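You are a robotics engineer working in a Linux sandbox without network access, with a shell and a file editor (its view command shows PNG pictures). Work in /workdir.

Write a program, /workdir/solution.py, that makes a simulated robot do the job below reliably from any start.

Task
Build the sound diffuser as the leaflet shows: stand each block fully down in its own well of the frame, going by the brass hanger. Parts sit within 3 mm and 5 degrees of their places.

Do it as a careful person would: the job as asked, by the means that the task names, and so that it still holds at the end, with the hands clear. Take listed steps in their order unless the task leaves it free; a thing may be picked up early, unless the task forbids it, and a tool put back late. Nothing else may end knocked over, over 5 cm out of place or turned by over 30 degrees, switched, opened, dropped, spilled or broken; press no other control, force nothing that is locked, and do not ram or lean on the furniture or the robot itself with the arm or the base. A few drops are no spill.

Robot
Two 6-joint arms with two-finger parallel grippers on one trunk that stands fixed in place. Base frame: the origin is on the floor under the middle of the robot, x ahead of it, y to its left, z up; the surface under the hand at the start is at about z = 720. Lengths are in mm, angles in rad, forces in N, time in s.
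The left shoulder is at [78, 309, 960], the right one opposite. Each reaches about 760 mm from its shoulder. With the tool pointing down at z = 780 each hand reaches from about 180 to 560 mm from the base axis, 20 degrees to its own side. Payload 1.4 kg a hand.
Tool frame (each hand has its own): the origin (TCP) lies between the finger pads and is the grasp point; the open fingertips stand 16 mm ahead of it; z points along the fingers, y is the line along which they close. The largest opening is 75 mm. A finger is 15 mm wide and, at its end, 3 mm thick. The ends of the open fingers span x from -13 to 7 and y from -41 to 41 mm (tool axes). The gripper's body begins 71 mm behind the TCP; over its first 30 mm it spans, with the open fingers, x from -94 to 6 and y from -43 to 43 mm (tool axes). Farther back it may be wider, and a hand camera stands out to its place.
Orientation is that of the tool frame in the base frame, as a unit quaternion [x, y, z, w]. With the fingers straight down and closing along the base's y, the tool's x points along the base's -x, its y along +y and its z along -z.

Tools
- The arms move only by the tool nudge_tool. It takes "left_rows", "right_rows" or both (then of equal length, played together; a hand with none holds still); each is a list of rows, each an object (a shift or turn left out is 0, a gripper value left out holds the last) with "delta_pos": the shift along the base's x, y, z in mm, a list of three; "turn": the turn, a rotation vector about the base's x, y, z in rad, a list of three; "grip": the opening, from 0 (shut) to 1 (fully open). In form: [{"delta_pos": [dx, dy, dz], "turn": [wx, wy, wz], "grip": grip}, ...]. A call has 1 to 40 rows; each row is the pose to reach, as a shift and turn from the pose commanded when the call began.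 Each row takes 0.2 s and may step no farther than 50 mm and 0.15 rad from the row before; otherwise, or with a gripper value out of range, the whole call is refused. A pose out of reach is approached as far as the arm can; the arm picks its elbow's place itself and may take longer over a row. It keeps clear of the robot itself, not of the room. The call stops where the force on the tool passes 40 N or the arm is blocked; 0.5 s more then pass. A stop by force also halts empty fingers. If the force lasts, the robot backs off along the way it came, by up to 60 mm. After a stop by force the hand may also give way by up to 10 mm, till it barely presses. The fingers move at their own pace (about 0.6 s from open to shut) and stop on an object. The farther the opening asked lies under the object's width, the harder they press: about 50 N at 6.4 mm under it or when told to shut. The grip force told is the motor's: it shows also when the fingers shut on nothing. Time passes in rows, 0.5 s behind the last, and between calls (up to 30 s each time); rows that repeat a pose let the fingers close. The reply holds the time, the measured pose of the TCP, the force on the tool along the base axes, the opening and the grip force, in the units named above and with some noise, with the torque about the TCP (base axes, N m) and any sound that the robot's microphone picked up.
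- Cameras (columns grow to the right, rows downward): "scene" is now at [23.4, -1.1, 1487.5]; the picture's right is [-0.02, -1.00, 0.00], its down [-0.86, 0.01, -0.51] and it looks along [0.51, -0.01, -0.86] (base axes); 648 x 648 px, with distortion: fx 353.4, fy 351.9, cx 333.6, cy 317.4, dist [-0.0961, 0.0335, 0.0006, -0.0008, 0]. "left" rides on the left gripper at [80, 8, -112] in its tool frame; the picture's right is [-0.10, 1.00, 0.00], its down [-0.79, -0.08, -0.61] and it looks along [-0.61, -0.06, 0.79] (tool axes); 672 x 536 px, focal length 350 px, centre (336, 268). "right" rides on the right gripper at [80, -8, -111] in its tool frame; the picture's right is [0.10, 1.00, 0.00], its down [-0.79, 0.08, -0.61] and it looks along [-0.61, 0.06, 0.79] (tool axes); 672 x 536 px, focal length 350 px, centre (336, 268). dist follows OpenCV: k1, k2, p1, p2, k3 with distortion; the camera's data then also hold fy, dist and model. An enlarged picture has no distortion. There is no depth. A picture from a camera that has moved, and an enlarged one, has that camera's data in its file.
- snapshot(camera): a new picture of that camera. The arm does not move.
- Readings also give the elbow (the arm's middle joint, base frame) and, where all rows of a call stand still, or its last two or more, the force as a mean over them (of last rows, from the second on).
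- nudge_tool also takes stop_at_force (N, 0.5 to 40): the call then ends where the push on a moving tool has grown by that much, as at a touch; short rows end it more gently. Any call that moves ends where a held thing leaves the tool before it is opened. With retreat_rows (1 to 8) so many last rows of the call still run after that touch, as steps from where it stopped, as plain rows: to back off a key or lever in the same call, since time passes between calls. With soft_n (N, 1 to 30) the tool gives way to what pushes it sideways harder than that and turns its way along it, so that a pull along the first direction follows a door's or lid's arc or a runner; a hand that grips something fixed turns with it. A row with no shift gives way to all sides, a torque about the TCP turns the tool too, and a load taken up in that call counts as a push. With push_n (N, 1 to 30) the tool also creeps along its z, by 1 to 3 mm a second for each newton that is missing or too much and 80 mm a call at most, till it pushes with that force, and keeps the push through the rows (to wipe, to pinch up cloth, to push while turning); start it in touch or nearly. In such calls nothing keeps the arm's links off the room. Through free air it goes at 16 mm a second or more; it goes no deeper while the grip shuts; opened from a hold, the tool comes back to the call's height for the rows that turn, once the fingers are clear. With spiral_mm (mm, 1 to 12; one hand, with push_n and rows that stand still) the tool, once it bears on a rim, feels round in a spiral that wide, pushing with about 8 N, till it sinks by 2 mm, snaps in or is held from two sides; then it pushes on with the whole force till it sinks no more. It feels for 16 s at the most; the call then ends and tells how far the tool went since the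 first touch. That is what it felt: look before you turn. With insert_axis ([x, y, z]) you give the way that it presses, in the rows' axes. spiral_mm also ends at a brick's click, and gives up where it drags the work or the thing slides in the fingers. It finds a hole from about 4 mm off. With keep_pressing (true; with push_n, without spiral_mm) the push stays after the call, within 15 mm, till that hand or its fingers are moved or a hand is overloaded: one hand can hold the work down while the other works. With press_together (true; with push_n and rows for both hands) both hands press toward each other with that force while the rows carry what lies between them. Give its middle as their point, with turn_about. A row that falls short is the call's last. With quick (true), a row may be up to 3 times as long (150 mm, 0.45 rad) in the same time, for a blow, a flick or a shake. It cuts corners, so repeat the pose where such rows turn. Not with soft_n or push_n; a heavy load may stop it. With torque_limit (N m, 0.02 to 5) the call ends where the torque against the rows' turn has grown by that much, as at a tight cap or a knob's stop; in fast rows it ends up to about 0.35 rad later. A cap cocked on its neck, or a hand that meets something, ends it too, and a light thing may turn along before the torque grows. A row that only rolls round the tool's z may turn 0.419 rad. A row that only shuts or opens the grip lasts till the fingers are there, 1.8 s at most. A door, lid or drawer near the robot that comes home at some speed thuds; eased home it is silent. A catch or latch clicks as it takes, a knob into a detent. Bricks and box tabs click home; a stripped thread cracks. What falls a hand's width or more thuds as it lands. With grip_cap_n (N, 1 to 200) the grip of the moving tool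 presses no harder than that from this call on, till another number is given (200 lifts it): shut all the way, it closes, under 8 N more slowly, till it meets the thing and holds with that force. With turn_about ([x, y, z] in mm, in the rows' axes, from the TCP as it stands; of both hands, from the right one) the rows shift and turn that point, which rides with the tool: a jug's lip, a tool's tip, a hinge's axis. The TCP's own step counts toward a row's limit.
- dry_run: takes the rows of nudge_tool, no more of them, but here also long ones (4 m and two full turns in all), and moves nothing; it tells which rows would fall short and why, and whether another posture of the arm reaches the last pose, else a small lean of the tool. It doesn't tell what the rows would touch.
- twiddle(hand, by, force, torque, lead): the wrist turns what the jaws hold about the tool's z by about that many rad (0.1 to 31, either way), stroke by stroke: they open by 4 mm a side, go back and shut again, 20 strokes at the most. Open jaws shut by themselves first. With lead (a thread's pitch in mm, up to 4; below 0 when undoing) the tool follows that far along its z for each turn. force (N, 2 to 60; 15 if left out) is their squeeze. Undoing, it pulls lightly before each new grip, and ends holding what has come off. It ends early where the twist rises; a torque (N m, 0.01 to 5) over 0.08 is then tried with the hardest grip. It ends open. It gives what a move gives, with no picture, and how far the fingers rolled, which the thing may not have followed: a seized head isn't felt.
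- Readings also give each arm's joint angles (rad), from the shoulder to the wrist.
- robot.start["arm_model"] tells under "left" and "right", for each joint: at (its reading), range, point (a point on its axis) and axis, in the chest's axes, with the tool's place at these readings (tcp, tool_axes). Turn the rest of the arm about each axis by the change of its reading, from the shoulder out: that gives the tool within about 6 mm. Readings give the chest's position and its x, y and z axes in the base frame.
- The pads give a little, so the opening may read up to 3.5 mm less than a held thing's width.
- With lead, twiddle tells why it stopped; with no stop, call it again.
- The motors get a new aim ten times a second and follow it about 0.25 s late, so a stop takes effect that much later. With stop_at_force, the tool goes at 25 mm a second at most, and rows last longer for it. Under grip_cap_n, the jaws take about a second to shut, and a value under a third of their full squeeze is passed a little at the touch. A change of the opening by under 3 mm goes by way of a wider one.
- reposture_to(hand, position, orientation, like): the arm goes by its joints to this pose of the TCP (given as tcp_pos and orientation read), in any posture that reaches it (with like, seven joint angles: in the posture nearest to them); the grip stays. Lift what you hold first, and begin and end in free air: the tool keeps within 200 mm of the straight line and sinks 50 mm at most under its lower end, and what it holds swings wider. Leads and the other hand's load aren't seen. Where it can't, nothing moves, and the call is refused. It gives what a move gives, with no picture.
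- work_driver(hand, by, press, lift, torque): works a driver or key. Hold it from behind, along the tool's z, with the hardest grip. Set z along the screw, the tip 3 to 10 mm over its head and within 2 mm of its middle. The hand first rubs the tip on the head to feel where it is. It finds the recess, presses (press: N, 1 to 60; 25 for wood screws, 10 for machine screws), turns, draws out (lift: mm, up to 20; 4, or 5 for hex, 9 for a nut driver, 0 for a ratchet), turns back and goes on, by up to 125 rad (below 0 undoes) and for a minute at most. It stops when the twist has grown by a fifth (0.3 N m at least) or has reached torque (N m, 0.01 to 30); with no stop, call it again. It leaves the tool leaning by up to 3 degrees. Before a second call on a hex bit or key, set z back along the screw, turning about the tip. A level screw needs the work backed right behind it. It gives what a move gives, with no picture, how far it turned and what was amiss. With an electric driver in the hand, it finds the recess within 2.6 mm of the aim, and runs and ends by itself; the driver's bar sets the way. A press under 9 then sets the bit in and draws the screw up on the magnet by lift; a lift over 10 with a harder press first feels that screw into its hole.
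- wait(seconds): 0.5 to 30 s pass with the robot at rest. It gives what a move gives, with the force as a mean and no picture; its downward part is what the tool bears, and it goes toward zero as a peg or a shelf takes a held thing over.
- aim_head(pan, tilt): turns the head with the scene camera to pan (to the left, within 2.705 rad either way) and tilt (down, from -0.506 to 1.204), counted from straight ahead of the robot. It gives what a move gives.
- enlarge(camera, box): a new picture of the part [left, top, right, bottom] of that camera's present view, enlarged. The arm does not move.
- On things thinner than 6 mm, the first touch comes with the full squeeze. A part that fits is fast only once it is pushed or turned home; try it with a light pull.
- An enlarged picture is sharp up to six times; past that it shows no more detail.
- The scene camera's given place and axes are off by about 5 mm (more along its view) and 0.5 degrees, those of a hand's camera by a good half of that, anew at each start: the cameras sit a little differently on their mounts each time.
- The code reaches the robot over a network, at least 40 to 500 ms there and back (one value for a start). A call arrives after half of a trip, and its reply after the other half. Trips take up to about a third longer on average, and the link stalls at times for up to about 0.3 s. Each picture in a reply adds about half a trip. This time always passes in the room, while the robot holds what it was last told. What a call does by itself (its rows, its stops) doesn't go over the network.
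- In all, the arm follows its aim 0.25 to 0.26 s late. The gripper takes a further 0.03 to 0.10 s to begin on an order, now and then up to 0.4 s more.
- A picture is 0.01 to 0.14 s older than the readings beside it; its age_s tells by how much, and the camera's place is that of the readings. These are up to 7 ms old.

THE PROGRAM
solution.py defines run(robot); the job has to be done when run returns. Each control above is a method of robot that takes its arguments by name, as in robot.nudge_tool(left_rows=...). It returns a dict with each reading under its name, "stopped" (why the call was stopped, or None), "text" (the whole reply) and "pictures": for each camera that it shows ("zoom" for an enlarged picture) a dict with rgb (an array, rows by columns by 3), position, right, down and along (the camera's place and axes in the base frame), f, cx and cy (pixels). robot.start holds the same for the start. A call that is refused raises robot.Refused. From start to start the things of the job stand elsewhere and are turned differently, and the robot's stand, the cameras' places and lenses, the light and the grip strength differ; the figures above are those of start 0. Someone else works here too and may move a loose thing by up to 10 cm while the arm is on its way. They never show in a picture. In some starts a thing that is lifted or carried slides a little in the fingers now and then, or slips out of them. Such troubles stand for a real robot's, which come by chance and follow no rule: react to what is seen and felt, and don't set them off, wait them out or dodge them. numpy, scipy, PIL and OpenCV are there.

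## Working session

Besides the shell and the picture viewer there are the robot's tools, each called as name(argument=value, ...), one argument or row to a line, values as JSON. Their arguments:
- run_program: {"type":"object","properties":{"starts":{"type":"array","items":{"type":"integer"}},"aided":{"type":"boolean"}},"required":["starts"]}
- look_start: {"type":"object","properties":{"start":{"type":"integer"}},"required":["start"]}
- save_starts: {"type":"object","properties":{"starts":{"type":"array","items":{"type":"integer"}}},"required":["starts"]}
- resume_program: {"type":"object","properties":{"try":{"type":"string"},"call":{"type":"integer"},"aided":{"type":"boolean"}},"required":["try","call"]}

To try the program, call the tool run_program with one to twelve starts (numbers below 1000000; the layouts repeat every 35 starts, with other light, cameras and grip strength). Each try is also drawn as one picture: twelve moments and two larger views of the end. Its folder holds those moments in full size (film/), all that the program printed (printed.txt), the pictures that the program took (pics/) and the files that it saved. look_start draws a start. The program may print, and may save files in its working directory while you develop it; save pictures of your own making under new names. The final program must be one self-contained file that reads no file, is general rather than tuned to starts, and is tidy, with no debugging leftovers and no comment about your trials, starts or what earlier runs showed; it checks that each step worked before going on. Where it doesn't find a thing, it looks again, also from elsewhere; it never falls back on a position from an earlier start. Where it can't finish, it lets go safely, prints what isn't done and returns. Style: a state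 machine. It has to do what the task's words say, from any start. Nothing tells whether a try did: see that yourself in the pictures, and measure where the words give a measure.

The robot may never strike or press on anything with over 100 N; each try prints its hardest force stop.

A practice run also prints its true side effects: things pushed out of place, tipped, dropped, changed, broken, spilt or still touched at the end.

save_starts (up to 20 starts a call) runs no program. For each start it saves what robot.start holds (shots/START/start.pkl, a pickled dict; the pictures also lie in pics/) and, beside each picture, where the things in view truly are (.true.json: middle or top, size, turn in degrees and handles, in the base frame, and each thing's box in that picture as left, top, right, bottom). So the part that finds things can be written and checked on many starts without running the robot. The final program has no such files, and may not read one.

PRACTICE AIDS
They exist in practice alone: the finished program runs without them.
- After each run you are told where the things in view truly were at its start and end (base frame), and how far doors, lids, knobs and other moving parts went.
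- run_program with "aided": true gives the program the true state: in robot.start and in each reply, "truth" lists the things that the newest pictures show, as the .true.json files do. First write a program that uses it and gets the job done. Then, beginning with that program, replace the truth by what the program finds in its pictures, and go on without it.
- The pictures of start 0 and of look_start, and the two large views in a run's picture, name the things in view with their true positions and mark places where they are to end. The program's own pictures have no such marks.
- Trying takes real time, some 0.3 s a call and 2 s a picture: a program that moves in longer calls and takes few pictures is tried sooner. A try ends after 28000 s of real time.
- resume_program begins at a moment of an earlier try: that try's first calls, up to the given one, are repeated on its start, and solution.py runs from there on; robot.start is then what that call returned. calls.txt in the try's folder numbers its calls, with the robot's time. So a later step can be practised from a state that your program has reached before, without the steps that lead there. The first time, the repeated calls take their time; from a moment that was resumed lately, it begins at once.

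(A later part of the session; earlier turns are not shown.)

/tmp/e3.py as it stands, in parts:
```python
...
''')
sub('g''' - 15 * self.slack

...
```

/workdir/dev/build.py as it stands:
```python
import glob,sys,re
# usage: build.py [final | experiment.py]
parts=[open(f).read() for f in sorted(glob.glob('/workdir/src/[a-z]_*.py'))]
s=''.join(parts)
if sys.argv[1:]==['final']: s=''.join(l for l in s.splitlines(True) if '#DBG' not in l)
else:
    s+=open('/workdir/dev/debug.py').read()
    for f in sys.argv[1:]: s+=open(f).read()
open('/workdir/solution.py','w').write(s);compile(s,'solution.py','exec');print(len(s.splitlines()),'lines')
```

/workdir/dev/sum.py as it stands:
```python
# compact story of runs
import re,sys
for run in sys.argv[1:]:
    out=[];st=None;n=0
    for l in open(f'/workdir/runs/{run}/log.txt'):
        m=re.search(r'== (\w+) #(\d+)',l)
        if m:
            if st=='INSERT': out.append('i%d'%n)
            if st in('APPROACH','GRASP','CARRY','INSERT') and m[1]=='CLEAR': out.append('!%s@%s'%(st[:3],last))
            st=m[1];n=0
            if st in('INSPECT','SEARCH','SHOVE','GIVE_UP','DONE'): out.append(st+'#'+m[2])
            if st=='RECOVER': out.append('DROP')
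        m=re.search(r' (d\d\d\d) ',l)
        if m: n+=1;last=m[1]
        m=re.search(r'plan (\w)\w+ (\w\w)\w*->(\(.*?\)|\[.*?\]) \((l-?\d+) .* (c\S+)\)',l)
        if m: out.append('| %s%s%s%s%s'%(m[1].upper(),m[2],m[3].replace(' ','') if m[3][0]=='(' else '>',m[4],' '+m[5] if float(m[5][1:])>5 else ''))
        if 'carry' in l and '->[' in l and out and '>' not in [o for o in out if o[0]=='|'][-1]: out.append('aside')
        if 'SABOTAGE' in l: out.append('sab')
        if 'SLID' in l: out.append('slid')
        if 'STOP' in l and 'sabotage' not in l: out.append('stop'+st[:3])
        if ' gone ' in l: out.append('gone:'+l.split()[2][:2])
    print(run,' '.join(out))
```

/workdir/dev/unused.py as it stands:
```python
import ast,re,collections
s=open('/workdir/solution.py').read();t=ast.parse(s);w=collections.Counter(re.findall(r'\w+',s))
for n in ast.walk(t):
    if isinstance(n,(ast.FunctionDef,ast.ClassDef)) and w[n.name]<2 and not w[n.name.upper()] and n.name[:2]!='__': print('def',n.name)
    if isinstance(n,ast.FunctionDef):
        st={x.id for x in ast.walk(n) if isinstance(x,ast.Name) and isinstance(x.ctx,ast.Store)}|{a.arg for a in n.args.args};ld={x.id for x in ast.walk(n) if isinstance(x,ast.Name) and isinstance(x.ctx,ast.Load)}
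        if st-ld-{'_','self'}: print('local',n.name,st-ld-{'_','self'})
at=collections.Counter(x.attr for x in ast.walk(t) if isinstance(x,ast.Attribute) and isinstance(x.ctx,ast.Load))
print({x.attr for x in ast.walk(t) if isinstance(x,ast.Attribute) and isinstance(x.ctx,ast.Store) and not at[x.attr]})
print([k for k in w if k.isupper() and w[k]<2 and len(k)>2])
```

View /tmp/g.png

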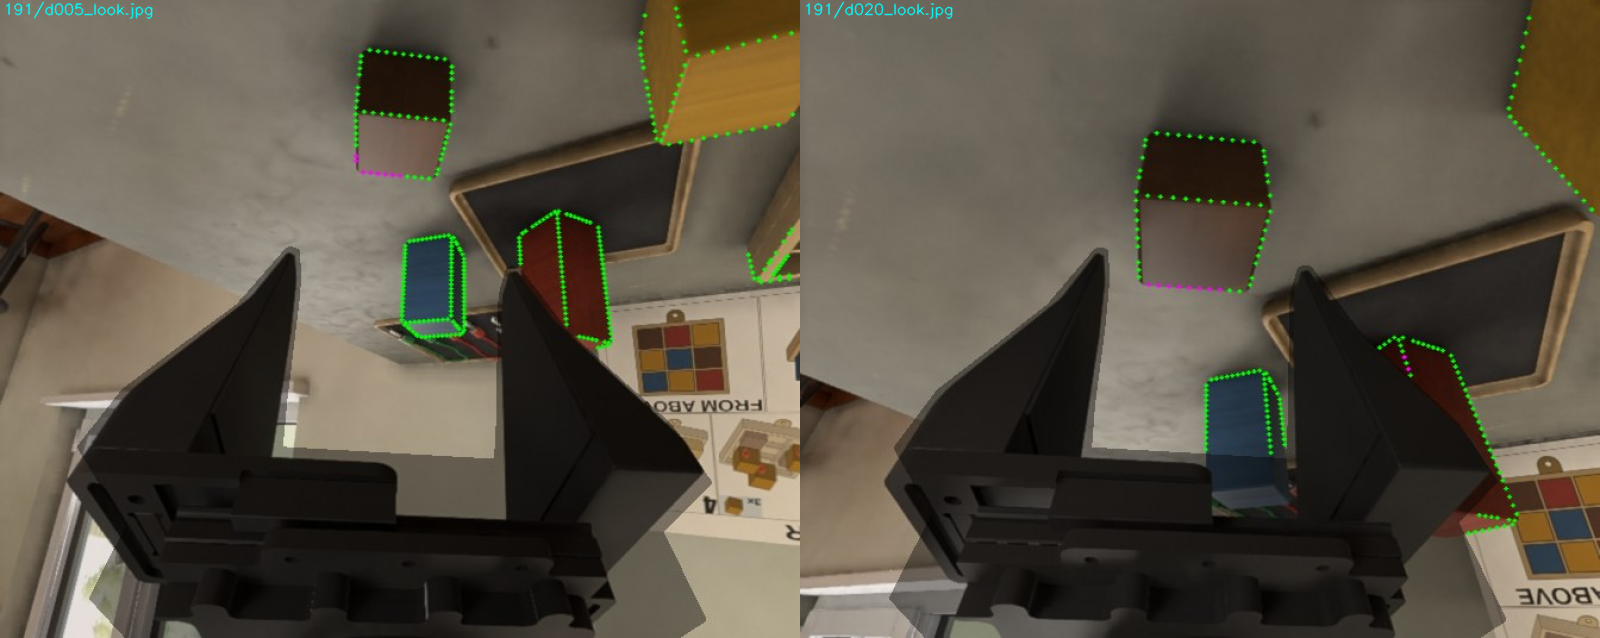

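```bash
cd /workdir && sed -i "s/^sub('g''' - 15/sub('g',''' - 15/" /tmp/e3.py && python3 /tmp/e3.py && python3 dev/build.py && bash dev/both.sh dev/t11.py > /tmp/t11_after3.txt && diff <(cut -d' ' -f3- /tmp/t11_after2.txt) <(cut -d' ' -f3- /tmp/t11_after3.txt) | cut -c1-250 | head; sed -n '/^class Evidence/,/^class Fit/p' src/c_vision.py
```

```text
2210 lines
class Evidence:
    """How well a picture bears a thing out.

    Of the count of edge points in view, hits are found and misses are not, though there is light to see them.
    share, from 0 to 1, sums up the edges and the colour of the faces.
    """

    def __init__(self, picture, thing, things):
        outline = in_view(picture, thing, things)
        edge, face = outline[outline.kinds != FACE], picture.project(outline.points[outline.kinds == FACE])
        self.count, self.hits, self.misses, self.share, self.merit = len(edge), 0, 0, 0.0, 0.0
        if not self.count:
            return
        allowed = 1.0 + np.where(edge.kinds == CREASE, 1.4, 0.5) * picture.scale(edge.points)
        offsets, strength = find_edges(picture, thing.colour, edge, max(3, round(allowed.max())))
        found = (strength > 0.12) & (np.abs(offsets) < allowed)
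        both_sides = picture.project(edge.points)[:, None] + picture.normals(edge)[:, None] * [[-2], [2]]
        self.hits = found.sum()
        self.misses = (~found & (sample(picture.dim, both_sides).min(axis=1) < 0.5)).sum()
        self.merit = (found * np.minimum(2.5 * strength, 1) * (1 - (offsets / allowed) ** 2)).sum() - self.misses
        right = sample(picture.shares[thing.colour], face) > 0.3
        wrong = ~right * (1 - 0.85 * sample(picture.dim, face))
        self.share = self.hits / np.mean([self.count, self.hits + self.misses])
        self.share *= (right.sum() + 2) / (right.sum() + wrong.sum() + 2)


class Fit:
```

```bash
cd /workdir && for r in runs/01[57]_* runs/02[35]_*; do awk -v R=$r '/== /{st=$3} st=="APPROACH" && match($0,/\*(br|ye|bl|re)[0-9]+/){s=substr($0,RSTART+3,RLENGTH-3)+0; if(s<80) print R, substr($0,1,110)}' $r/log.txt; done
```

```text
runs/015_start35   70 d010 s1.0 wo96 ye100 bl99 re97 *br13 in [-0.9 -1.1 -0.1] ERR [-9.5 -26.7 1.3] t0
runs/015_start37  182 d030 s1.3 wo96 br94 re96 re100 *br6 ye100 in [1.2 1.0 -0.3] ERR [-51.6 -39.8 4.1] t90
runs/015_start38  314 d051 s1.2 wo94 br95 *ye74 in [-0.2 1.1 0.4] ERR [2.6 2.0 -1.9] t55
runs/015_start38  315 d052 s0.2 wo98 br92 *ye79 in [0.1 0.1 0.1] ERR [-0.3 0.4 0.7] t55
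runs/015_start39   96 d018 s1.0 *br73 ye93 re100 bl98 in [-0.1 0.8 1.0] ERR [-0.4 -1.0 -1.1] t0
runs/015_start42  151 d024 s0.4 wo99 *br9 re46 bl98 in [-0.3 0.1 0.2] ERR [-5.5 -29.2 -0.9] t0
runs/015_start43   58 d010 s0.5 wo85 re99 bl93 *br0 in [-0.3 0.2 -0.0] ERR [-63.4 20.5 1.3] t0
runs/015_start44  266 d051 s0.7 wo89 *ye0 ye97 ye85 re98 bl92 br96 in [-0.2 0.1 0.0] ERR [-30.5 75.1 -0.4] t0
runs/015_start46  522 d089 s0.6 wo96 ye95 *ye66 bl100 re100 re100 bl100 br79 ye94 br85 in [0.4 0.4 0.5] ERR [-0.6 -1.5 -1.3] t0
runs/015_start52  161 d026 s0.4 *ye1 ye100 bl99 in [0.5 -0.3 0.1] ERR [8.0 -56.0 0.5] t0
runs/017_start44   39 d006 s0.8 wo94 *br1 ye100 ye100 re100 bl100 in [-0.4 -0.8 0.2] ERR [-21.4 -24.2 0.3] t0
runs/017_start48   38 d006 s0.6 ye100 *br66 bl100 in [0.1 0.6 -0.1] ERR [-2.0 -0.6 -0.7] t0
runs/017_start48  138 d029 s0.7 wo98 br100 *ye63 br100 re96 bl99 in [-0.7 0.1 -0.2] ERR [-0.3 0.7 -0.9] t0
runs/017_start48  244 d054 s0.5 *ye4 bl100 re100 in [0.3 -0.6 0.0] ERR [62.0 -37.5 2.2] t0
runs/017_start51   57 d006 s1.1 *br59 re99 bl100 in [0.5 1.0 0.6] ERR [0.1 -0.3 0.4] t0
runs/017_start51  186 d031 s0.8 wo93 br100 *ye79 br95 re92 re100 bl98 in [0.2 0.3 0.5] ERR [0.7 0.3 -0.9] t0
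runs/017_start73   38 d005 s2.1 wo93 *br71 ye100 re82 re99 bl97 in [0.4 0.9 1.9] ERR [0.7 -1.5 0.2] t0
runs/017_start73  204 d043 s0.8 wo40 br72 br90 *ye11 ye97 ye40 bl95 re96 in [-0.0 -0.9 0.2] ERR [-19.2 60.1 1.7] t0
runs/017_start88  370 d079 s0.3 wo61 br87 ye94 ye86 br100 ye98 *bl0 bl87 re99 in [-0.2 -0.3 -0.3] ERR [-45.7 29.5 1.0] t0
runs/023_start147   40 d006 s1.1 *br0 ye100 bl100 in [-0.3 -1.2 -1.2] ERR [45.2 -42.1 0.1] t0
runs/023_start191   45 d005 s1.8 wo100 ye100 *br62 re100 bl98 in [1.2 1.8 0.6] ERR [2.0 -1.0 1.3] t0
runs/023_start191  121 d021 s0.8 ye100 *br66 re96 bl100 in [0.3 0.7 0.5] ERR [1.6 -1.9 0.5] t0
runs/023_start191  197 d037 s1.0 wo89 br100 *ye71 br95 re94 re100 bl96 in [0.5 0.4 0.7] ERR [1.2 -1.2 -0.7] t0
runs/023_start263  339 d074 s1.0 wo96 br91 ye98 ye100 *bl10 bl77 re54 in [-0.9 -1.1 0.2] ERR [52.3 28.0 2.3] t0
runs/025_start191   48 d005 s1.7 wo100 ye100 *br60 re100 bl100 in [1.1 2.0 0.2] ERR [1.9 -1.3 1.4] t0
runs/025_start191  125 d020 s0.8 ye100 *br60 re98 bl100 in [-0.3 0.9 0.0] ERR [2.1 -2.0 0.7] t0
runs/025_start253   42 d006 s0.7 wo96 *br0 ye100 bl91 re100 in [-0.7 0.4 -0.6] ERR [75.0 -38.5 1.0] t0
runs/025_start49   80 d016 s0.9 wo100 ye100 *br0 ye100 bl98 re100 bl99 in [0.3 -0.8 0.3] ERR [17.4 -74.9 -0.7] t0
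```

run_program(
  starts=[182,193,194,192,185,190,188,44],
  aided=true,
)

```text
start 182: the program ran to its end; ended at 491 s after 304 calls; force stops 0; side effects: none; picture: runs/026_start182/film.png
truly, at the start (base frame, mm): diffuser frame middle [531.0, -113.0, 738.0], turned -85.0 degrees; red diffuser block middle [593.0, 96.0, 775.0], turned -90.0 degrees; yellow diffuser block middle [469.0, 228.0, 750.0], turned -171.0 degrees; blue diffuser block middle [516.0, 134.0, 765.0], turned -90.0 degrees; brown diffuser block middle [362.0, 96.0, 740.0], turned 91.0 degrees; blue diffuser block middle [519.0, -347.0, 765.0], turned -92.0 degrees; yellow diffuser block middle [332.0, -242.0, 750.0], turned -88.0 degrees; yellow diffuser block middle [516.0, 58.0, 755.0], turned -90.0 degrees; red diffuser block middle [522.0, -271.0, 775.0], turned -92.0 degrees; brown diffuser block middle [452.0, -311.0, 745.0], turned 161.0 degrees; square block tray middle [482.0, -308.0, 726.0], turned -92.0 degrees; orange t-shirt middle [648.0, 372.0, 755.0], its own corners (two of the hem, then the upper outer ends) [[653.0, 452.0, 722.0], [671.0, 377.0, 721.0], [550.0, 355.0, 721.0], [721.0, 432.0, 723.0]], the middle of its top edge [596.0, 280.0, 722.0], 17% lying open; long block tray middle [516.0, 96.0, 726.0], turned -90.0 degrees
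truly, at the end (base frame, mm): diffuser frame middle [531.0, -113.0, 738.0], turned -85.0 degrees; red diffuser block middle [495.0, -116.0, 788.0], turned -175.0 degrees; yellow diffuser block middle [491.0, -66.0, 768.0], turned -175.0 degrees; blue diffuser block middle [546.0, -112.0, 778.0], turned -175.0 degrees; brown diffuser block middle [541.0, -61.0, 758.0], turned 5.0 degrees; blue diffuser block middle [599.0, -159.0, 778.0], turned -85.0 degrees; yellow diffuser block middle [595.0, -108.0, 768.0], turned -176.0 degrees; yellow diffuser block middle [549.0, -162.0, 768.0], turned -85.0 degrees; red diffuser block middle [592.0, -57.0, 788.0], turned -85.0 degrees; brown diffuser block middle [499.0, -166.0, 758.0], turned -175.0 degrees; square block tray middle [483.0, -308.0, 726.0], turned -92.0 degrees; orange t-shirt middle [648.0, 372.0, 755.0], its own corners (two of the hem, then the upper outer ends) [[653.0, 452.0, 722.0], [671.0, 377.0, 721.0], [550.0, 355.0, 721.0], [721.0, 432.0, 723.0]], the middle of its top edge [596.0, 280.0, 722.0], 17% lying open

start 193: the program ran to its end; ended at 637 s after 324 calls; force stops 0; side effects: none; picture: runs/026_start193/film.png
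truly, at the start (base frame, mm): diffuser frame middle [588.0, -35.0, 738.0], turned -89.0 degrees; red diffuser block middle [643.0, 146.0, 775.0], turned -90.0 degrees; yellow diffuser block middle [374.0, 238.0, 750.0], turned 151.0 degrees; blue diffuser block middle [566.0, 184.0, 765.0], turned -90.0 degrees; brown diffuser block middle [406.0, 151.0, 740.0], turned -159.0 degrees; blue diffuser block middle [568.0, -292.0, 765.0], turned -90.0 degrees; yellow diffuser block middle [402.0, -232.0, 750.0], turned -151.0 degrees; yellow diffuser block middle [566.0, 108.0, 755.0], turned -90.0 degrees; red diffuser block middle [524.0, -225.0, 775.0], turned -168.0 degrees; brown diffuser block middle [492.0, -292.0, 745.0], turned -90.0 degrees; orange t-shirt middle [698.0, 422.0, 755.0], its own corners (two of the hem, then the upper outer ends) [[703.0, 502.0, 722.0], [721.0, 427.0, 721.0], [600.0, 405.0, 721.0], [771.0, 482.0, 723.0]], the middle of its top edge [646.0, 330.0, 722.0], 17% lying open
truly, at the end (base frame, mm): diffuser frame middle [588.0, -35.0, 738.0], turned -89.0 degrees; red diffuser block middle [553.0, -35.0, 788.0], turned -89.0 degrees; yellow diffuser block middle [652.0, -33.0, 768.0], turned 91.0 degrees; blue diffuser block middle [602.0, -35.0, 778.0], turned -180.0 degrees; brown diffuser block middle [601.0, 16.0, 758.0], turned -179.0 degrees; blue diffuser block middle [653.0, -84.0, 778.0], turned -89.0 degrees; yellow diffuser block middle [603.0, -85.0, 768.0], turned -179.0 degrees; yellow diffuser block middle [552.0, 15.0, 768.0], turned -89.0 degrees; red diffuser block middle [652.0, 17.0, 788.0], turned -89.0 degrees; brown diffuser block middle [553.0, -86.0, 758.0], turned -179.0 degrees; orange t-shirt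 middle [698.0, 422.0, 755.0], its own corners (two of the hem, then the upper outer ends) [[703.0, 502.0, 722.0], [721.0, 427.0, 721.0], [600.0, 405.0, 721.0], [771.0, 482.0, 723.0]], the middle of its top edge [646.0, 330.0, 722.0], 17% lying open

start 194: the program ran to its end; ended at 485 s after 301 calls; force stops 0; side effects: none; picture: runs/026_start194/film.png
truly, at the start (base frame, mm): diffuser frame middle [522.0, -119.0, 738.0], turned -88.0 degrees; red diffuser block middle [578.0, 138.0, 775.0], turned 100.0 degrees; yellow diffuser block middle [333.0, 186.0, 750.0], turned 102.0 degrees; blue diffuser block middle [516.0, 134.0, 765.0], turned -90.0 degrees; brown diffuser block middle [340.0, 97.0, 740.0], turned -124.0 degrees; blue diffuser block middle [528.0, -349.0, 765.0], turned -87.0 degrees; yellow diffuser block middle [334.0, -231.0, 750.0], turned 109.0 degrees; yellow diffuser block middle [535.0, 72.0, 755.0], turned 0.0 degrees; red diffuser block middle [524.0, -273.0, 775.0], turned -87.0 degrees; brown diffuser block middle [449.0, -341.0, 745.0], turned -34.0 degrees; square block tray middle [488.0, -313.0, 726.0], turned -87.0 degrees; orange t-shirt middle [648.0, 372.0, 755.0], its own corners (two of the hem, then the upper outer ends) [[653.0, 452.0, 722.0], [671.0, 377.0, 721.0], [550.0, 355.0, 721.0], [721.0, 432.0, 723.0]], the middle of its top edge [596.0, 280.0, 722.0], 17% lying open; long block tray middle [516.0, 96.0, 726.0], turned -90.0 degrees
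truly, at the end (base frame, mm): diffuser frame middle [522.0, -119.0, 738.0], turned -88.0 degrees; red diffuser block middle [487.0, -120.0, 788.0], turned 2.0 degrees; yellow diffuser block middle [538.0, -169.0, 768.0], turned 2.0 degrees; blue diffuser block middle [536.0, -119.0, 778.0], turned -178.0 degrees; brown diffuser block middle [535.0, -68.0, 758.0], turned -178.0 degrees; blue diffuser block middle [588.0, -168.0, 778.0], turned -89.0 degrees; yellow diffuser block middle [587.0, -118.0, 768.0], turned 92.0 degrees; yellow diffuser block middle [485.0, -70.0, 768.0], turned 91.0 degrees; red diffuser block middle [585.0, -68.0, 788.0], turned -89.0 degrees; brown diffuser block middle [488.0, -170.0, 758.0], turned 1.0 degrees; square block tray middle [488.0, -313.0, 726.0], turned -87.0 degrees; orange t-shirt middle [648.0, 372.0, 755.0], its own corners (two of the hem, then the upper outer ends) [[653.0, 452.0, 722.0], [671.0, 377.0, 721.0], [550.0, 355.0, 721.0], [721.0, 432.0, 723.0]], the middle of its top edge [596.0, 280.0, 722.0], 17% lying open

start 192: the program ran to its end; ended at 550 s after 323 calls; force stops 0; side effects: none; picture: runs/026_start192/film.png
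truly, at the start (base frame, mm): diffuser frame middle [605.0, -111.0, 738.0], turned 90.0 degrees; red diffuser block middle [618.0, 58.0, 775.0], turned -154.0 degrees; yellow diffuser block middle [393.0, 128.0, 750.0], turned -40.0 degrees; blue diffuser block middle [566.0, 134.0, 765.0], turned -90.0 degrees; brown diffuser block middle [431.0, -124.0, 740.0], turned -6.0 degrees; blue diffuser block middle [544.0, -419.0, 760.0], turned 1.0 degrees; yellow diffuser block middle [406.0, -268.0, 750.0], turned 105.0 degrees; yellow diffuser block middle [524.0, 65.0, 755.0], turned -119.0 degrees; red diffuser block middle [550.0, -342.0, 775.0], turned -85.0 degrees; brown diffuser block middle [480.0, -409.0, 740.0], turned -80.0 degrees; square block tray middle [530.0, -304.0, 726.0], turned -90.0 degrees; orange t-shirt middle [698.0, 372.0, 755.0], its own corners (two of the hem, then the upper outer ends) [[703.0, 452.0, 722.0], [721.0, 377.0, 721.0], [600.0, 355.0, 721.0], [771.0, 432.0, 723.0]], the middle of its top edge [646.0, 280.0, 722.0], 17% lying open
truly, at the end (base frame, mm): diffuser frame middle [605.0, -111.0, 738.0], turned 90.0 degrees; red diffuser block middle [541.0, -161.0, 788.0], turned 180.0 degrees; yellow diffuser block middle [641.0, -161.0, 768.0], turned -90.0 degrees; blue diffuser block middle [541.0, -61.0, 778.0], turned -90.0 degrees; brown diffuser block middle [590.0, -161.0, 758.0], turned 0.0 degrees; blue diffuser block middle [591.0, -112.0, 778.0], turned 0.0 degrees; yellow diffuser block middle [592.0, -62.0, 768.0], turned 90.0 degrees; yellow diffuser block middle [541.0, -111.0, 768.0], turned 0.0 degrees; red diffuser block middle [641.0, -112.0, 788.0], turned -90.0 degrees; brown diffuser block middle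 [641.0, -61.0, 758.0], turned -90.0 degrees; square block tray middle [530.0, -304.0, 726.0], turned -90.0 degrees; orange t-shirt middle [698.0, 372.0, 755.0], its own corners (two of the hem, then the upper outer ends) [[703.0, 452.0, 722.0], [721.0, 377.0, 721.0], [600.0, 355.0, 721.0], [771.0, 432.0, 723.0]], the middle of its top edge [646.0, 280.0, 722.0], 17% lying open

start 185: the program ran to its end; ended at 574 s after 283 calls; force stops 0; side effects: none; picture: runs/026_start185/film.png
truly, at the start (base frame, mm): diffuser frame middle [511.0, -102.0, 738.0], turned 175.0 degrees; red diffuser block middle [600.0, 86.0, 775.0], turned 77.0 degrees; yellow diffuser block middle [342.0, 155.0, 750.0], turned -59.0 degrees; blue diffuser block middle [516.0, 134.0, 765.0], turned -90.0 degrees; brown diffuser block middle [439.0, 58.0, 745.0], turned -90.0 degrees; blue diffuser block middle [518.0, -483.0, 760.0], turned -76.0 degrees; yellow diffuser block middle [353.0, -275.0, 750.0], turned 101.0 degrees; yellow diffuser block middle [516.0, 58.0, 755.0], turned -90.0 degrees; red diffuser block middle [514.0, -309.0, 775.0], turned 94.0 degrees; brown diffuser block middle [413.0, -478.0, 740.0], turned -91.0 degrees; square block tray middle [500.0, -299.0, 726.0], turned -88.0 degrees; orange t-shirt middle [648.0, 372.0, 755.0], its own corners (two of the hem, then the upper outer ends) [[653.0, 452.0, 722.0], [671.0, 377.0, 721.0], [550.0, 355.0, 721.0], [721.0, 432.0, 723.0]], the middle of its top edge [596.0, 280.0, 722.0], 17% lying open; long block tray middle [516.0, 96.0, 726.0], turned -90.0 degrees
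truly, at the end (base frame, mm): diffuser frame middle [511.0, -102.0, 738.0], turned 175.0 degrees; red diffuser block middle [515.0, -66.0, 788.0], turned 85.0 degrees; yellow diffuser block middle [505.0, -166.0, 768.0], turned -94.0 degrees; blue diffuser block middle [456.0, -162.0, 778.0], turned 175.0 degrees; brown diffuser block middle [560.0, -120.0, 758.0], turned -95.0 degrees; blue diffuser block middle [510.0, -116.0, 778.0], turned -95.0 degrees; yellow diffuser block middle [565.0, -70.0, 768.0], turned 85.0 degrees; yellow diffuser block middle [460.0, -111.0, 768.0], turned -5.0 degrees; red diffuser block middle [555.0, -171.0, 788.0], turned 85.0 degrees; brown diffuser block middle [464.0, -61.0, 758.0], turned -95.0 degrees; orange t-shirt middle [648.0, 372.0, 755.0], its own corners (two of the hem, then the upper outer ends) [[653.0, 452.0, 722.0], [671.0, 377.0, 721.0], [550.0, 355.0, 721.0], [721.0, 432.0, 723.0]], the middle of its top edge [596.0, 280.0, 722.0], 17% lying open; square block tray middle [501.0, -299.0, 726.0], turned -88.0 degrees

start 190: the program ran to its end; ended at 432 s after 279 calls; force stops 0; side effects: none; picture: runs/026_start190/film.png
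truly, at the start (base frame, mm): diffuser frame middle [512.0, -164.0, 738.0], turned -94.0 degrees; red diffuser block middle [590.0, 65.0, 775.0], turned -30.0 degrees; yellow diffuser block middle [394.0, 205.0, 750.0], turned -102.0 degrees; blue diffuser block middle [522.0, 153.0, 760.0], turned 53.0 degrees; brown diffuser block middle [355.0, 15.0, 740.0], turned -94.0 degrees; blue diffuser block middle [525.0, -396.0, 765.0], turned -87.0 degrees; yellow diffuser block middle [329.0, -301.0, 750.0], turned -125.0 degrees; yellow diffuser block middle [486.0, 11.0, 755.0], turned -7.0 degrees; red diffuser block middle [522.0, -320.0, 775.0], turned -87.0 degrees; brown diffuser block middle [340.0, -402.0, 740.0], turned 46.0 degrees; square block tray middle [486.0, -360.0, 726.0], turned -87.0 degrees; orange t-shirt middle [648.0, 322.0, 755.0], its own corners (two of the hem, then the upper outer ends) [[653.0, 403.0, 722.0], [671.0, 327.0, 721.0], [550.0, 306.0, 721.0], [721.0, 383.0, 723.0]], the middle of its top edge [595.0, 230.0, 722.0], 17% lying open
truly, at the end (base frame, mm): diffuser frame middle [513.0, -164.0, 738.0], turned -94.0 degrees; red diffuser block middle [477.0, -161.0, 788.0], turned -94.0 degrees; yellow diffuser block middle [479.0, -111.0, 768.0], turned 176.0 degrees; blue diffuser block middle [526.0, -164.0, 778.0], turned -4.0 degrees; brown diffuser block middle [474.0, -212.0, 758.0], turned 177.0 degrees; blue diffuser block middle [573.0, -218.0, 778.0], turned -3.0 degrees; yellow diffuser block middle [524.0, -215.0, 768.0], turned 176.0 degrees; yellow diffuser block middle [577.0, -167.0, 768.0], turned -4.0 degrees; red diffuser block middle [580.0, -118.0, 788.0], turned -94.0 degrees; brown diffuser block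 middle [529.0, -114.0, 758.0], turned 86.0 degrees; square block tray middle [486.0, -360.0, 726.0], turned -87.0 degrees; orange t-shirt middle [648.0, 322.0, 755.0], its own corners (two of the hem, then the upper outer ends) [[653.0, 403.0, 722.0], [671.0, 327.0, 721.0], [550.0, 306.0, 721.0], [721.0, 383.0, 723.0]], the middle of its top edge [595.0, 230.0, 722.0], 17% lying open

start 188: the program ran to its end; ended at 589 s after 372 calls; force stops 0; side effects: none; picture: runs/026_start188/film.png
truly, at the start (base frame, mm): diffuser frame middle [543.0, -121.0, 738.0], turned -86.0 degrees; red diffuser block middle [605.0, 113.0, 775.0], turned -4.0 degrees; yellow diffuser block middle [339.0, 135.0, 750.0], turned -91.0 degrees; blue diffuser block middle [501.0, 247.0, 760.0], turned 79.0 degrees; brown diffuser block middle [343.0, 64.0, 740.0], turned 141.0 degrees; blue diffuser block middle [509.0, -335.0, 765.0], turned -163.0 degrees; yellow diffuser block middle [347.0, -270.0, 750.0], turned -112.0 degrees; yellow diffuser block middle [514.0, 81.0, 755.0], turned -105.0 degrees; red diffuser block middle [518.0, -266.0, 775.0], turned -90.0 degrees; brown diffuser block middle [339.0, -393.0, 740.0], turned 38.0 degrees; square block tray middle [480.0, -304.0, 726.0], turned -90.0 degrees; orange t-shirt middle [648.0, 372.0, 755.0], its own corners (two of the hem, then the upper outer ends) [[653.0, 452.0, 722.0], [671.0, 377.0, 721.0], [550.0, 355.0, 721.0], [721.0, 432.0, 723.0]], the middle of its top edge [596.0, 280.0, 722.0], 17% lying open; long block tray middle [516.0, 96.0, 726.0], turned -90.0 degrees
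truly, at the end (base frame, mm): diffuser frame middle [543.0, -121.0, 738.0], turned -86.0 degrees; red diffuser block middle [506.0, -123.0, 788.0], turned -86.0 degrees; yellow diffuser block middle [560.0, -170.0, 768.0], turned -176.0 degrees; blue diffuser block middle [557.0, -120.0, 778.0], turned 4.0 degrees; brown diffuser block middle [510.0, -173.0, 758.0], turned -86.0 degrees; blue diffuser block middle [609.0, -166.0, 778.0], turned -176.0 degrees; yellow diffuser block middle [606.0, -116.0, 768.0], turned -86.0 degrees; yellow diffuser block middle [503.0, -73.0, 768.0], turned -176.0 degrees; red diffuser block middle [603.0, -66.0, 788.0], turned -86.0 degrees; brown diffuser block middle [553.0, -70.0, 758.0], turned 4.0 degrees; square block tray middle [480.0, -304.0, 726.0], turned -90.0 degrees; orange t-shirt middle [648.0, 372.0, 755.0], its own corners (two of the hem, then the upper outer ends) [[653.0, 452.0, 722.0], [671.0, 377.0, 721.0], [550.0, 355.0, 721.0], [721.0, 432.0, 723.0]], the middle of its top edge [596.0, 280.0, 722.0], 17% lying open

start 44: the program ran to its end; ended at 576 s after 355 calls; force stops 0; side effects: none; picture: runs/026_start44/film.png
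truly, at the start (base frame, mm): diffuser frame middle [537.0, -53.0, 738.0], turned -90.0 degrees; red diffuser block middle [579.0, 109.0, 775.0], turned 81.0 degrees; yellow diffuser block middle [385.0, 266.0, 750.0], turned 155.0 degrees; blue diffuser block middle [542.0, 299.0, 760.0], turned 154.0 degrees; brown diffuser block middle [435.0, 146.0, 745.0], turned 175.0 degrees; blue diffuser block middle [518.0, -292.0, 765.0], turned -90.0 degrees; yellow diffuser block middle [327.0, -207.0, 750.0], turned -20.0 degrees; yellow diffuser block middle [516.0, 108.0, 755.0], turned -90.0 degrees; red diffuser block middle [487.0, -220.0, 775.0], turned -178.0 degrees; brown diffuser block middle [448.0, -286.0, 745.0], turned -105.0 degrees; square block tray middle [480.0, -254.0, 726.0], turned -90.0 degrees; long block tray middle [516.0, 146.0, 726.0], turned -90.0 degrees
truly, at the end (base frame, mm): diffuser frame middle [537.0, -54.0, 738.0], turned -90.0 degrees; red diffuser block middle [601.0, -4.0, 788.0], turned 90.0 degrees; yellow diffuser block middle [551.0, -104.0, 768.0], turned 90.0 degrees; blue diffuser block middle [551.0, -54.0, 778.0], turned 180.0 degrees; brown diffuser block middle [550.0, -4.0, 758.0], turned 180.0 degrees; blue diffuser block middle [601.0, -104.0, 778.0], turned 180.0 degrees; yellow diffuser block middle [601.0, -54.0, 768.0], turned 0.0 degrees; yellow diffuser block middle [501.0, -3.0, 768.0], turned 0.0 degrees; red diffuser block middle [500.0, -53.0, 788.0], turned 179.0 degrees; brown diffuser block middle [501.0, -104.0, 758.0], turned 180.0 degrees; orange t-shirt middle [648.0, 422.0, 755.0], its own corners (two of the hem, then the upper outer ends) [[653.0, 502.0, 722.0], [671.0, 427.0, 721.0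], [550.0, 405.0, 721.0], [721.0, 482.0, 723.0]], the middle of its top edge [596.0, 330.0, 722.0], 17% lying open; square block tray middle [480.0, -254.0, 726.0], turned -90.0 degrees
```

```bash
cd /workdir && python3 dev/sum.py 026_start{182,193,194,192,185,190,188,44}; python3 dev/c4.py 026 2>&1 | cut -c1-220; cp -r src /tmp/src_026; ls runs/026_start44 | grep -v '^d[0-9]'; cat runs/026_start*/printed.txt | head
```

```text
026_start182 | Rbr(0,1)l25 | Rbr(0,1)l25 i3 | Rbr(-1,-1)l30 slid i4 | Rye(1,0)l35 i6 | Rye(0,-1)l40 i4 | Lye(-1,1)l40 | Lye(-1,1)l40 i4 | Rbl(1,-1)l35 i3 | Lbl>l20 stopSET | Rbl(0,0)l25 i3 | Rre(1,1)l40 i4 | Lre>l35 | Rre(-1,0)l15 i6
026_start193 | Lbr(0,1)l45 | Lbr(0,1)l45 i4 | Rbr(-1,-1)l30 | Rbr(-1,-1)l30 i4 | Rye(1,0)l50 slid slid i1 slid i6 | Rye(0,-1)l35 i4 | Lye(-1,1)l35 slid i2 i4 | Rre>l15 c6.7 stopCAR DROP | Rbl(1,-1)l50 i4 | Lbl>l20 c5.9 | Rbl(0,0)l45 slid i4 | Lre(1,1)l55 c6.4 i4 | Lre(-1,0)l45 i8
026_start194 | Rbr(0,1)l25 | Rbr(0,1)l25 i3 | Rbr(-1,-1)l30 i4 | Rye(1,0)l30 i4 | Rye(0,-1)l35 i4 | Lye(-1,1)l35 c5.2 | Lye(-1,1)l35 c5.3 i5 | Rbl(1,-1)l30 i4 | Lbl>l35 stopSET | Rbl(0,0)l25 i3 | Rre(1,1)l40 i4 | Lre>l30 stopSET | Rre(-1,0)l15 i4
026_start192 SEARCH#7 | Rbr(-1,-1)l45 slid i5 | Rbr(0,1)l25 i3 | Rye(-1,1)l35 i4 | Rye(0,-1)l35 i4 | Rye(1,0)l35 stopCAR DROP INSPECT#159 | Lye(1,0)l55 c5.9 i4 | Rbl(0,0)l30 !APP@d066 gone:bl | Rbl(0,0)l35 i3 | Lbl(1,-1)l45 i5 | Rre(-1,0)l45 slid i9 | Rre(1,1)l50 i4
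026_start185 | Rbr(0,1)l25 | Rbr(0,1)l25 i4 | Rbr(-1,-1)l10 slid i4 | Rye(-1,1)l30 slid i3 | Rye(1,0)l25 i4 | Rye(0,-1)l40 i4 | Rbl(0,0)l15 slid i4 | Lbl>l15 | Lbl>l15 stopSET | Rbl(1,-1)l5 i3 | Rre(1,1)l25 i4 | Lre(-1,0)l45 i3
026_start190 | Rbr(0,1)l15 | Rbr(0,1)l15 i3 | Rbr(-1,-1)l5 i3 | Rye(1,0)l25 !APP@d024 INSPECT#75 | Rye(1,0)l25 i4 | Rye(0,-1)l15 i6 | Rye(-1,1)l40 i6 | Rbl(1,-1)l25 i3 | Rbl(0,0)l50 i4 | Rre(1,1)l35 i4 | Rre(-1,0)l50 i6
026_start188 | Rbr(0,1)l25 | Rbr(0,1)l25 !APP@d006 INSPECT#27 | Rbr(0,1)l25 i4 | Rbr(-1,-1)l0 i4 | Rye(1,0)l35 i6 i5 | Rye(0,-1)l20 slid aside | Rye(0,-1)l20 i4 | Rye(-1,1)l40 !APP@d064 gone:ye | Rye(-1,1)l35 i4 | Rbl(1,-1)l35 i3 | Lbl>l10 | Lbl>l10 stopSET | Rbl(0,0)l25 i5 | Rre(1,1)l40 slid i1 i4 | Lre>l35 slid | Rre(-1,0)l20 i4
026_start44 | Lbr(0,1)l35 | Lbr(0,1)l35 i4 | Rbr(-1,-1)l35 | Rbr(-1,-1)l35 i4 | Rye(1,0)l40 slid aside stopSET | Rye(1,0)l40 i4 i4 | Rye(0,-1)l50 i5 | Lye(-1,1)l35 slid stopCAR DROP gone:re INSPECT#181 INSPECT#188 | Lre>l35 c6.0 | Lye(-1,1)l40 slid i4 | Rbl(1,-1)l40 i3 | Lbl(0,0)l50 slid i3 | Lre(1,1)l50 i10 | Rre(-1,0)l25 i4
0.7 0.75 5 [0.9  3.2  4.67]
0.75 0.8 9 [1.34 2.76 4.64]
0.8 0.85 17 [1.95 2.8  3.26]
0.85 0.9 20 [1.23 2.13 4.22]
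0.9 1 46 [1.38 2.17 4.74]
1 1.2 151 [1.11 2.17 3.53]
1.2 1.5 86 [1.01 1.66 3.61]
1.5 3 81 [1.17 1.87 3.67]
calls.txt
film
film.png
log.txt
pics
printed.txt
rec.pkl
solution.py
```

```bash
cd /workdir && python3 dev/build.py final && python3 dev/unused.py; grep -nE 'DBG|note[_(]|truth|open\(|pickle|imwrite|time\.|import ' solution.py; awk 'length>120' solution.py | wc -l; python3 -m pyflakes solution.py 2>&1 | head; python3 -c "import solution"; grep -n '#' solution.py | grep -v -- '------' | cut -c1-170; grep -n 'print' solution.py; sha1sum solution.py
```

```text
2123 lines
set()
['INTER_LINEAR', 'BORDER_CONSTANT', 'MORPH_ELLIPSE', 'MORPH_OPEN', 'RETR_EXTERNAL', 'CHAIN_APPROX_NONE', 'DIST_WELSCH', 'DIST_L2']
9:import dataclasses
10:import enum
11:import itertools
13:import cv2
14:import numpy as np
15:from scipy.optimize import linear_sum_assignment
16:from scipy.spatial.transform import Rotation
0
python3.13: No module named pyflakes
26:BLOCK_HEIGHT = {"brown": 40.0, "yellow": 60.0, "blue": 80.0, "red": 100.0}  # in the order of the leaflet's steps
111:# Kinds of points. A glancing one is on the contour of a face that is seen so flatly that it loses its colour.
119:# Points of the hanger around its hole, in the frame's axes.
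205:        thinned = 1.2 * length(outward) > np.arange(len(core)) * 0.618 % 1  # an edge seen end-on keeps few points
231:        self.doubtful = False  # whether its pose calls for a closer look
292:# Each material's colours from lit to shaded, as (log red/green, log blue/green) against the grey table.
326:        self.clear = data.get("clear", np.ones(self.rgb.shape[:2], np.float32))  # 0 where the room isn't seen
331:        self.dim = np.clip(5 - 10 * self.rgb[..., 1] / brightness, 0, 1)  # 1 where it is too dark to trust a colour
609:# A finger from its tip to its root, in tool axes: z, x of its back edge, thickness.
706:        # The tool's axes seen from above: their real parts point outward, their imaginary parts across.
936:        # The seated blocks come last, since a fallen one may hide them.
1051:    PASSING = 9  # so many of the first parts stand for play, and last only while the arm keeps its place
1105:        self.front = self.linkage.base + (255, -130 * SIDE[hand], 0)  # where this arm works most easily
1111:        self.load, self.grasp = None, None  # the held block, and the tool's pose in that block's axes
1113:        self.setbacks = []  # tool poses at which a step came to nothing
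1179:        stretched = self.linkage.angles(commands[-1])[2] < 0.9  # then it takes longer to come to rest
1250:        # The fingers cannot hide what is between them. A sheen may make yellow as pale as wood there.
1332:SAFE_LEVEL = TABLE_Z + 135  # above everything that stands on the table or in the frame
1335:RUN_UP = 18.0  # how far from a block the fingertips start a push
1338:EXTRA_TRANSFER = 2.5  # the cost of handling a block once more
1339:EASY = 6.0  # a transfer that costs less is made without looking for a way to ease it
1459:            # Leant back, the camera looks along the block and cannot tell whether it is upright.
1611:                # A squat block may be let go on its edge: it settles on its end.
1701:WAITING = {"left": (370, 350, SAFE_LEVEL), "right": (380, -470, SAFE_LEVEL)}  # with a load: well over the table
1718:        self.plan = None  # the colour for each well
1720:        self.sides_seen = np.zeros(4)  # how much of a hanger's place has been seen at each side of the frame
1721:        self.suspects = []  # points where a missing block may be
1724:        self.misses = 0  # how often the held block has failed to go into its well
2034:            # Coming down the same way each time makes the joints lag the same way, so that can be trimmed out.
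1733:                print(f"The step {state.name} failed: {trouble}")
2098:            print("Not found:", ", ".join(self.unknown()))
2101:            print("Not done: these blocks are not fully down in their wells:", ", ".join(undone))
2103:            print("Not done: the blocks could not be given their wells.")
eff6649299350a24cde1da881ac31352382d0e11  solution.py
```

run_program(
  starts=[20,21,22,23,24],
)

```text
start 20: the program ran to its end; ended at 481 s after 287 calls; force stops 0; side effects: none; picture: runs/027_start20/film.png
truly, at the start (base frame, mm): diffuser frame middle [519.0, -53.0, 738.0], turned -99.0 degrees; red diffuser block middle [637.0, 117.0, 775.0], turned 83.0 degrees; yellow diffuser block middle [482.0, 298.0, 750.0], turned -60.0 degrees; blue diffuser block middle [549.0, 181.0, 765.0], turned -90.0 degrees; brown diffuser block middle [478.0, 129.0, 745.0], turned 60.0 degrees; blue diffuser block middle [568.0, -292.0, 765.0], turned -90.0 degrees; yellow diffuser block middle [492.0, -216.0, 755.0], turned -90.0 degrees; yellow diffuser block middle [549.0, 105.0, 755.0], turned -90.0 degrees; red diffuser block middle [568.0, -216.0, 775.0], turned -90.0 degrees; brown diffuser block middle [394.0, -293.0, 740.0], turned 139.0 degrees; orange t-shirt middle [698.0, 422.0, 755.0], its own corners (two of the hem, then the upper outer ends) [[703.0, 503.0, 722.0], [721.0, 427.0, 721.0], [600.0, 406.0, 721.0], [771.0, 483.0, 723.0]], the middle of its top edge [645.0, 330.0, 722.0], 17% lying open
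truly, at the end (base frame, mm): diffuser frame middle [519.0, -53.0, 738.0], turned -99.0 degrees; red diffuser block middle [590.0, -12.0, 788.0], turned 81.0 degrees; yellow diffuser block middle [525.0, -105.0, 768.0], turned -99.0 degrees; blue diffuser block middle [532.0, -55.0, 778.0], turned -98.0 degrees; brown diffuser block middle [475.0, -97.0, 758.0], turned 82.0 degrees; blue diffuser block middle [574.0, -112.0, 778.0], turned -99.0 degrees; yellow diffuser block middle [583.0, -62.0, 768.0], turned -99.0 degrees; yellow diffuser block middle [491.0, 2.0, 768.0], turned -99.0 degrees; red diffuser block middle [483.0, -48.0, 788.0], turned -99.0 degrees; brown diffuser block middle [540.0, -5.0, 758.0], turned 171.0 degrees; orange t-shirt middle [698.0, 422.0, 755.0], its own corners (two of the hem, then the upper outer ends) [[703.0, 503.0, 722.0], [721.0, 427.0, 721.0], [600.0, 406.0, 721.0], [771.0, 483.0, 723.0]], the middle of its top edge [645.0, 330.0, 722.0], 17% lying open

start 21: the program ran to its end; ended at 663 s after 325 calls; force stops 0; side effects: none; picture: runs/027_start21/film.png
truly, at the start (base frame, mm): diffuser frame middle [508.0, -103.0, 738.0], turned -93.0 degrees; red diffuser block middle [607.0, 87.0, 775.0], turned -92.0 degrees; yellow diffuser block middle [379.0, 252.0, 750.0], turned -14.0 degrees; blue diffuser block middle [531.0, 127.0, 765.0], turned -92.0 degrees; brown diffuser block middle [349.0, 68.0, 740.0], turned 10.0 degrees; blue diffuser block middle [518.0, -342.0, 765.0], turned -90.0 degrees; yellow diffuser block middle [442.0, -266.0, 755.0], turned -90.0 degrees; yellow diffuser block middle [529.0, 51.0, 755.0], turned -92.0 degrees; red diffuser block middle [518.0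, -266.0, 775.0], turned -90.0 degrees; brown diffuser block middle [345.0, -327.0, 740.0], turned 139.0 degrees; square block tray middle [480.0, -304.0, 726.0], turned -90.0 degrees; orange t-shirt middle [648.0, 372.0, 755.0], its own corners (two of the hem, then the upper outer ends) [[653.0, 453.0, 722.0], [671.0, 377.0, 721.0], [550.0, 356.0, 721.0], [721.0, 433.0, 723.0]], the middle of its top edge [595.0, 280.0, 722.0], 17% lying open
truly, at the end (base frame, mm): diffuser frame middle [508.0, -103.0, 738.0], turned -93.0 degrees; red diffuser block middle [575.0, -56.0, 788.0], turned -93.0 degrees; yellow diffuser block middle [520.0, -154.0, 768.0], turned -93.0 degrees; blue diffuser block middle [522.0, -104.0, 778.0], turned 177.0 degrees; brown diffuser block middle [525.0, -54.0, 758.0], turned -3.0 degrees; blue diffuser block middle [570.0, -157.0, 778.0], turned -93.0 degrees; yellow diffuser block middle [572.0, -106.0, 768.0], turned -93.0 degrees; yellow diffuser block middle [475.0, -50.0, 768.0], turned -93.0 degrees; red diffuser block middle [473.0, -101.0, 788.0], turned 177.0 degrees; brown diffuser block middle [469.0, -150.0, 758.0], turned 177.0 degrees; square block tray middle [480.0, -304.0, 726.0], turned -90.0 degrees; orange t-shirt middle [648.0, 372.0, 755.0], its own corners (two of the hem, then the upper outer ends) [[653.0, 453.0, 722.0], [671.0, 377.0, 721.0], [550.0, 356.0, 721.0], [721.0, 433.0, 723.0]], the middle of its top edge [595.0, 280.0, 722.0], 17% lying open

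start 22: the program ran to its end; ended at 585 s after 322 calls; force stops 0; side effects: none; picture: runs/027_start22/film.png
truly, at the start (base frame, mm): diffuser frame middle [531.0, -111.0, 738.0], turned -96.0 degrees; red diffuser block middle [593.0, 96.0, 775.0], turned -90.0 degrees; yellow diffuser block middle [490.0, 211.0, 750.0], turned -4.0 degrees; blue diffuser block middle [522.0, 119.0, 765.0], turned -2.0 degrees; brown diffuser block middle [364.0, -15.0, 740.0], turned -137.0 degrees; blue diffuser block middle [525.0, -338.0, 765.0], turned -91.0 degrees; yellow diffuser block middle [381.0, -214.0, 750.0], turned 180.0 degrees; yellow diffuser block middle [516.0, 58.0, 755.0], turned -90.0 degrees; red diffuser block middle [527.0, -262.0, 775.0], turned -91.0 degrees; brown diffuser block middle [357.0, -398.0, 740.0], turned -33.0 degrees; square block tray middle [488.0, -299.0, 726.0], turned -91.0 degrees; orange t-shirt middle [648.0, 372.0, 755.0], its own corners (two of the hem, then the upper outer ends) [[653.0, 452.0, 722.0], [671.0, 377.0, 721.0], [550.0, 355.0, 721.0], [721.0, 432.0, 723.0]], the middle of its top edge [596.0, 280.0, 722.0], 17% lying open
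truly, at the end (base frame, mm): diffuser frame middle [531.0, -111.0, 738.0], turned -96.0 degrees; red diffuser block middle [496.0, -107.0, 788.0], turned -96.0 degrees; yellow diffuser block middle [540.0, -162.0, 768.0], turned -96.0 degrees; blue diffuser block middle [545.0, -112.0, 778.0], turned -96.0 degrees; brown diffuser block middle [550.0, -62.0, 758.0], turned 174.0 degrees; blue diffuser block middle [590.0, -167.0, 778.0], turned -6.0 degrees; yellow diffuser block middle [596.0, -117.0, 768.0], turned 174.0 degrees; yellow diffuser block middle [501.0, -57.0, 768.0], turned -6.0 degrees; red diffuser block middle [600.0, -67.0, 788.0], turned -96.0 degrees; brown diffuser block middle [490.0, -156.0, 758.0], turned 84.0 degrees; square block tray middle [488.0, -299.0, 726.0], turned -91.0 degrees; orange t-shirt middle [648.0, 372.0, 755.0], its own corners (two of the hem, then the upper outer ends) [[653.0, 452.0, 722.0], [671.0, 377.0, 721.0], [550.0, 355.0, 721.0], [721.0, 432.0, 723.0]], the middle of its top edge [596.0, 280.0, 722.0], 17% lying open

start 23: the program ran to its end; ended at 466 s after 289 calls; force stops 0; side effects: none; picture: runs/027_start23/film.png
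truly, at the start (base frame, mm): diffuser frame middle [521.0, -7.0, 738.0], turned -77.0 degrees; red diffuser block middle [595.0, 154.0, 775.0], turned -172.0 degrees; yellow diffuser block middle [455.0, 209.0, 755.0], turned -17.0 degrees; blue diffuser block middle [530.0, 236.0, 765.0], turned -94.0 degrees; brown diffuser block middle [331.0, 85.0, 740.0], turned -16.0 degrees; blue diffuser block middle [531.0, -356.0, 760.0], turned -112.0 degrees; yellow diffuser block middle [356.0, -202.0, 750.0], turned 161.0 degrees; yellow diffuser block middle [525.0, 160.0, 755.0], turned -94.0 degrees; red diffuser block middle [518.0, -166.0, 775.0], turned -90.0 degrees; brown diffuser block middle [486.0, -233.0, 745.0], turned -84.0 degrees; square block tray middle [480.0, -204.0, 726.0], turned -90.0 degrees; white patch plug middle [716.0, -284.0, 732.0], turned -90.0 degrees
truly, at the end (base frame, mm): diffuser frame middle [521.0, -7.0, 738.0], turned -77.0 degrees; red diffuser block middle [573.0, 56.0, 788.0], turned -168.0 degrees; yellow diffuser block middle [546.0, -54.0, 768.0], turned -78.0 degrees; blue diffuser block middle [535.0, -4.0, 778.0], turned -168.0 degrees; brown diffuser block middle [523.0, 45.0, 758.0], turned 13.0 degrees; blue diffuser block middle [595.0, -42.0, 778.0], turned -78.0 degrees; yellow diffuser block middle [583.0, 7.0, 768.0], turned -167.0 degrees; yellow diffuser block middle [475.0, 34.0, 768.0], turned -77.0 degrees; red diffuser block middle [486.0, -16.0, 788.0], turned -77.0 degrees; brown diffuser block middle [497.0, -65.0, 758.0], turned 13.0 degrees; orange t-shirt middle [648.0, 472.0, 755.0], its own corners (two of the hem, then the upper outer ends) [[653.0, 553.0, 722.0], [671.0, 477.0, 721.0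], [550.0, 456.0, 721.0], [721.0, 533.0, 723.0]], the middle of its top edge [595.0, 380.0, 722.0], 17% lying open; long block tray middle [528.0, 198.0, 726.0], turned -94.0 degrees

start 24: the program ran to its end; ended at 529 s after 327 calls; force stops 0; side effects: none; picture: runs/027_start24/film.png
truly, at the start (base frame, mm): diffuser frame middle [571.0, -57.0, 738.0], turned -76.0 degrees; red diffuser block middle [643.0, 146.0, 775.0], turned -90.0 degrees; yellow diffuser block middle [410.0, 140.0, 750.0], turned -76.0 degrees; blue diffuser block middle [566.0, 184.0, 765.0], turned -90.0 degrees; brown diffuser block middle [393.0, -23.0, 740.0], turned 17.0 degrees; yellow diffuser block middle [350.0, -204.0, 750.0], turned -95.0 degrees; yellow diffuser block middle [499.0, 122.0, 755.0], turned 74.0 degrees; red diffuser block middle [492.0, -242.0, 775.0], turned -46.0 degrees; brown diffuser block middle [383.0, -354.0, 740.0], turned 156.0 degrees; square block tray middle [530.0, -254.0, 726.0], turned -90.0 degrees; long block tray middle [566.0, 146.0, 726.0], turned -90.0 degrees
truly, at the end (base frame, mm): diffuser frame middle [571.0, -57.0, 738.0], turned -76.0 degrees; red diffuser block middle [536.0, -66.0, 788.0], turned -166.0 degrees; yellow diffuser block middle [632.0, -41.0, 768.0], turned -76.0 degrees; blue diffuser block middle [584.0, -53.0, 778.0], turned -166.0 degrees; brown diffuser block middle [571.0, -4.0, 758.0], turned 14.0 degrees; blue diffuser block middle [645.0, -90.0, 778.0], turned 14.0 degrees; yellow diffuser block middle [597.0, -102.0, 768.0], turned -76.0 degrees; yellow diffuser block middle [524.0, -17.0, 768.0], turned 104.0 degrees; red diffuser block middle [620.0, 8.0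, 788.0], turned -76.0 degrees; brown diffuser block middle [548.0, -114.0, 758.0], turned -166.0 degrees; orange t-shirt middle [698.0, 422.0, 755.0], its own corners (two of the hem, then the upper outer ends) [[703.0, 502.0, 722.0], [721.0, 427.0, 721.0], [600.0, 405.0, 721.0], [771.0, 482.0, 723.0]], the middle of its top edge [646.0, 330.0, 722.0], 17% lying open; square block tray middle [530.0, -254.0, 726.0], turned -90.0 degrees
```

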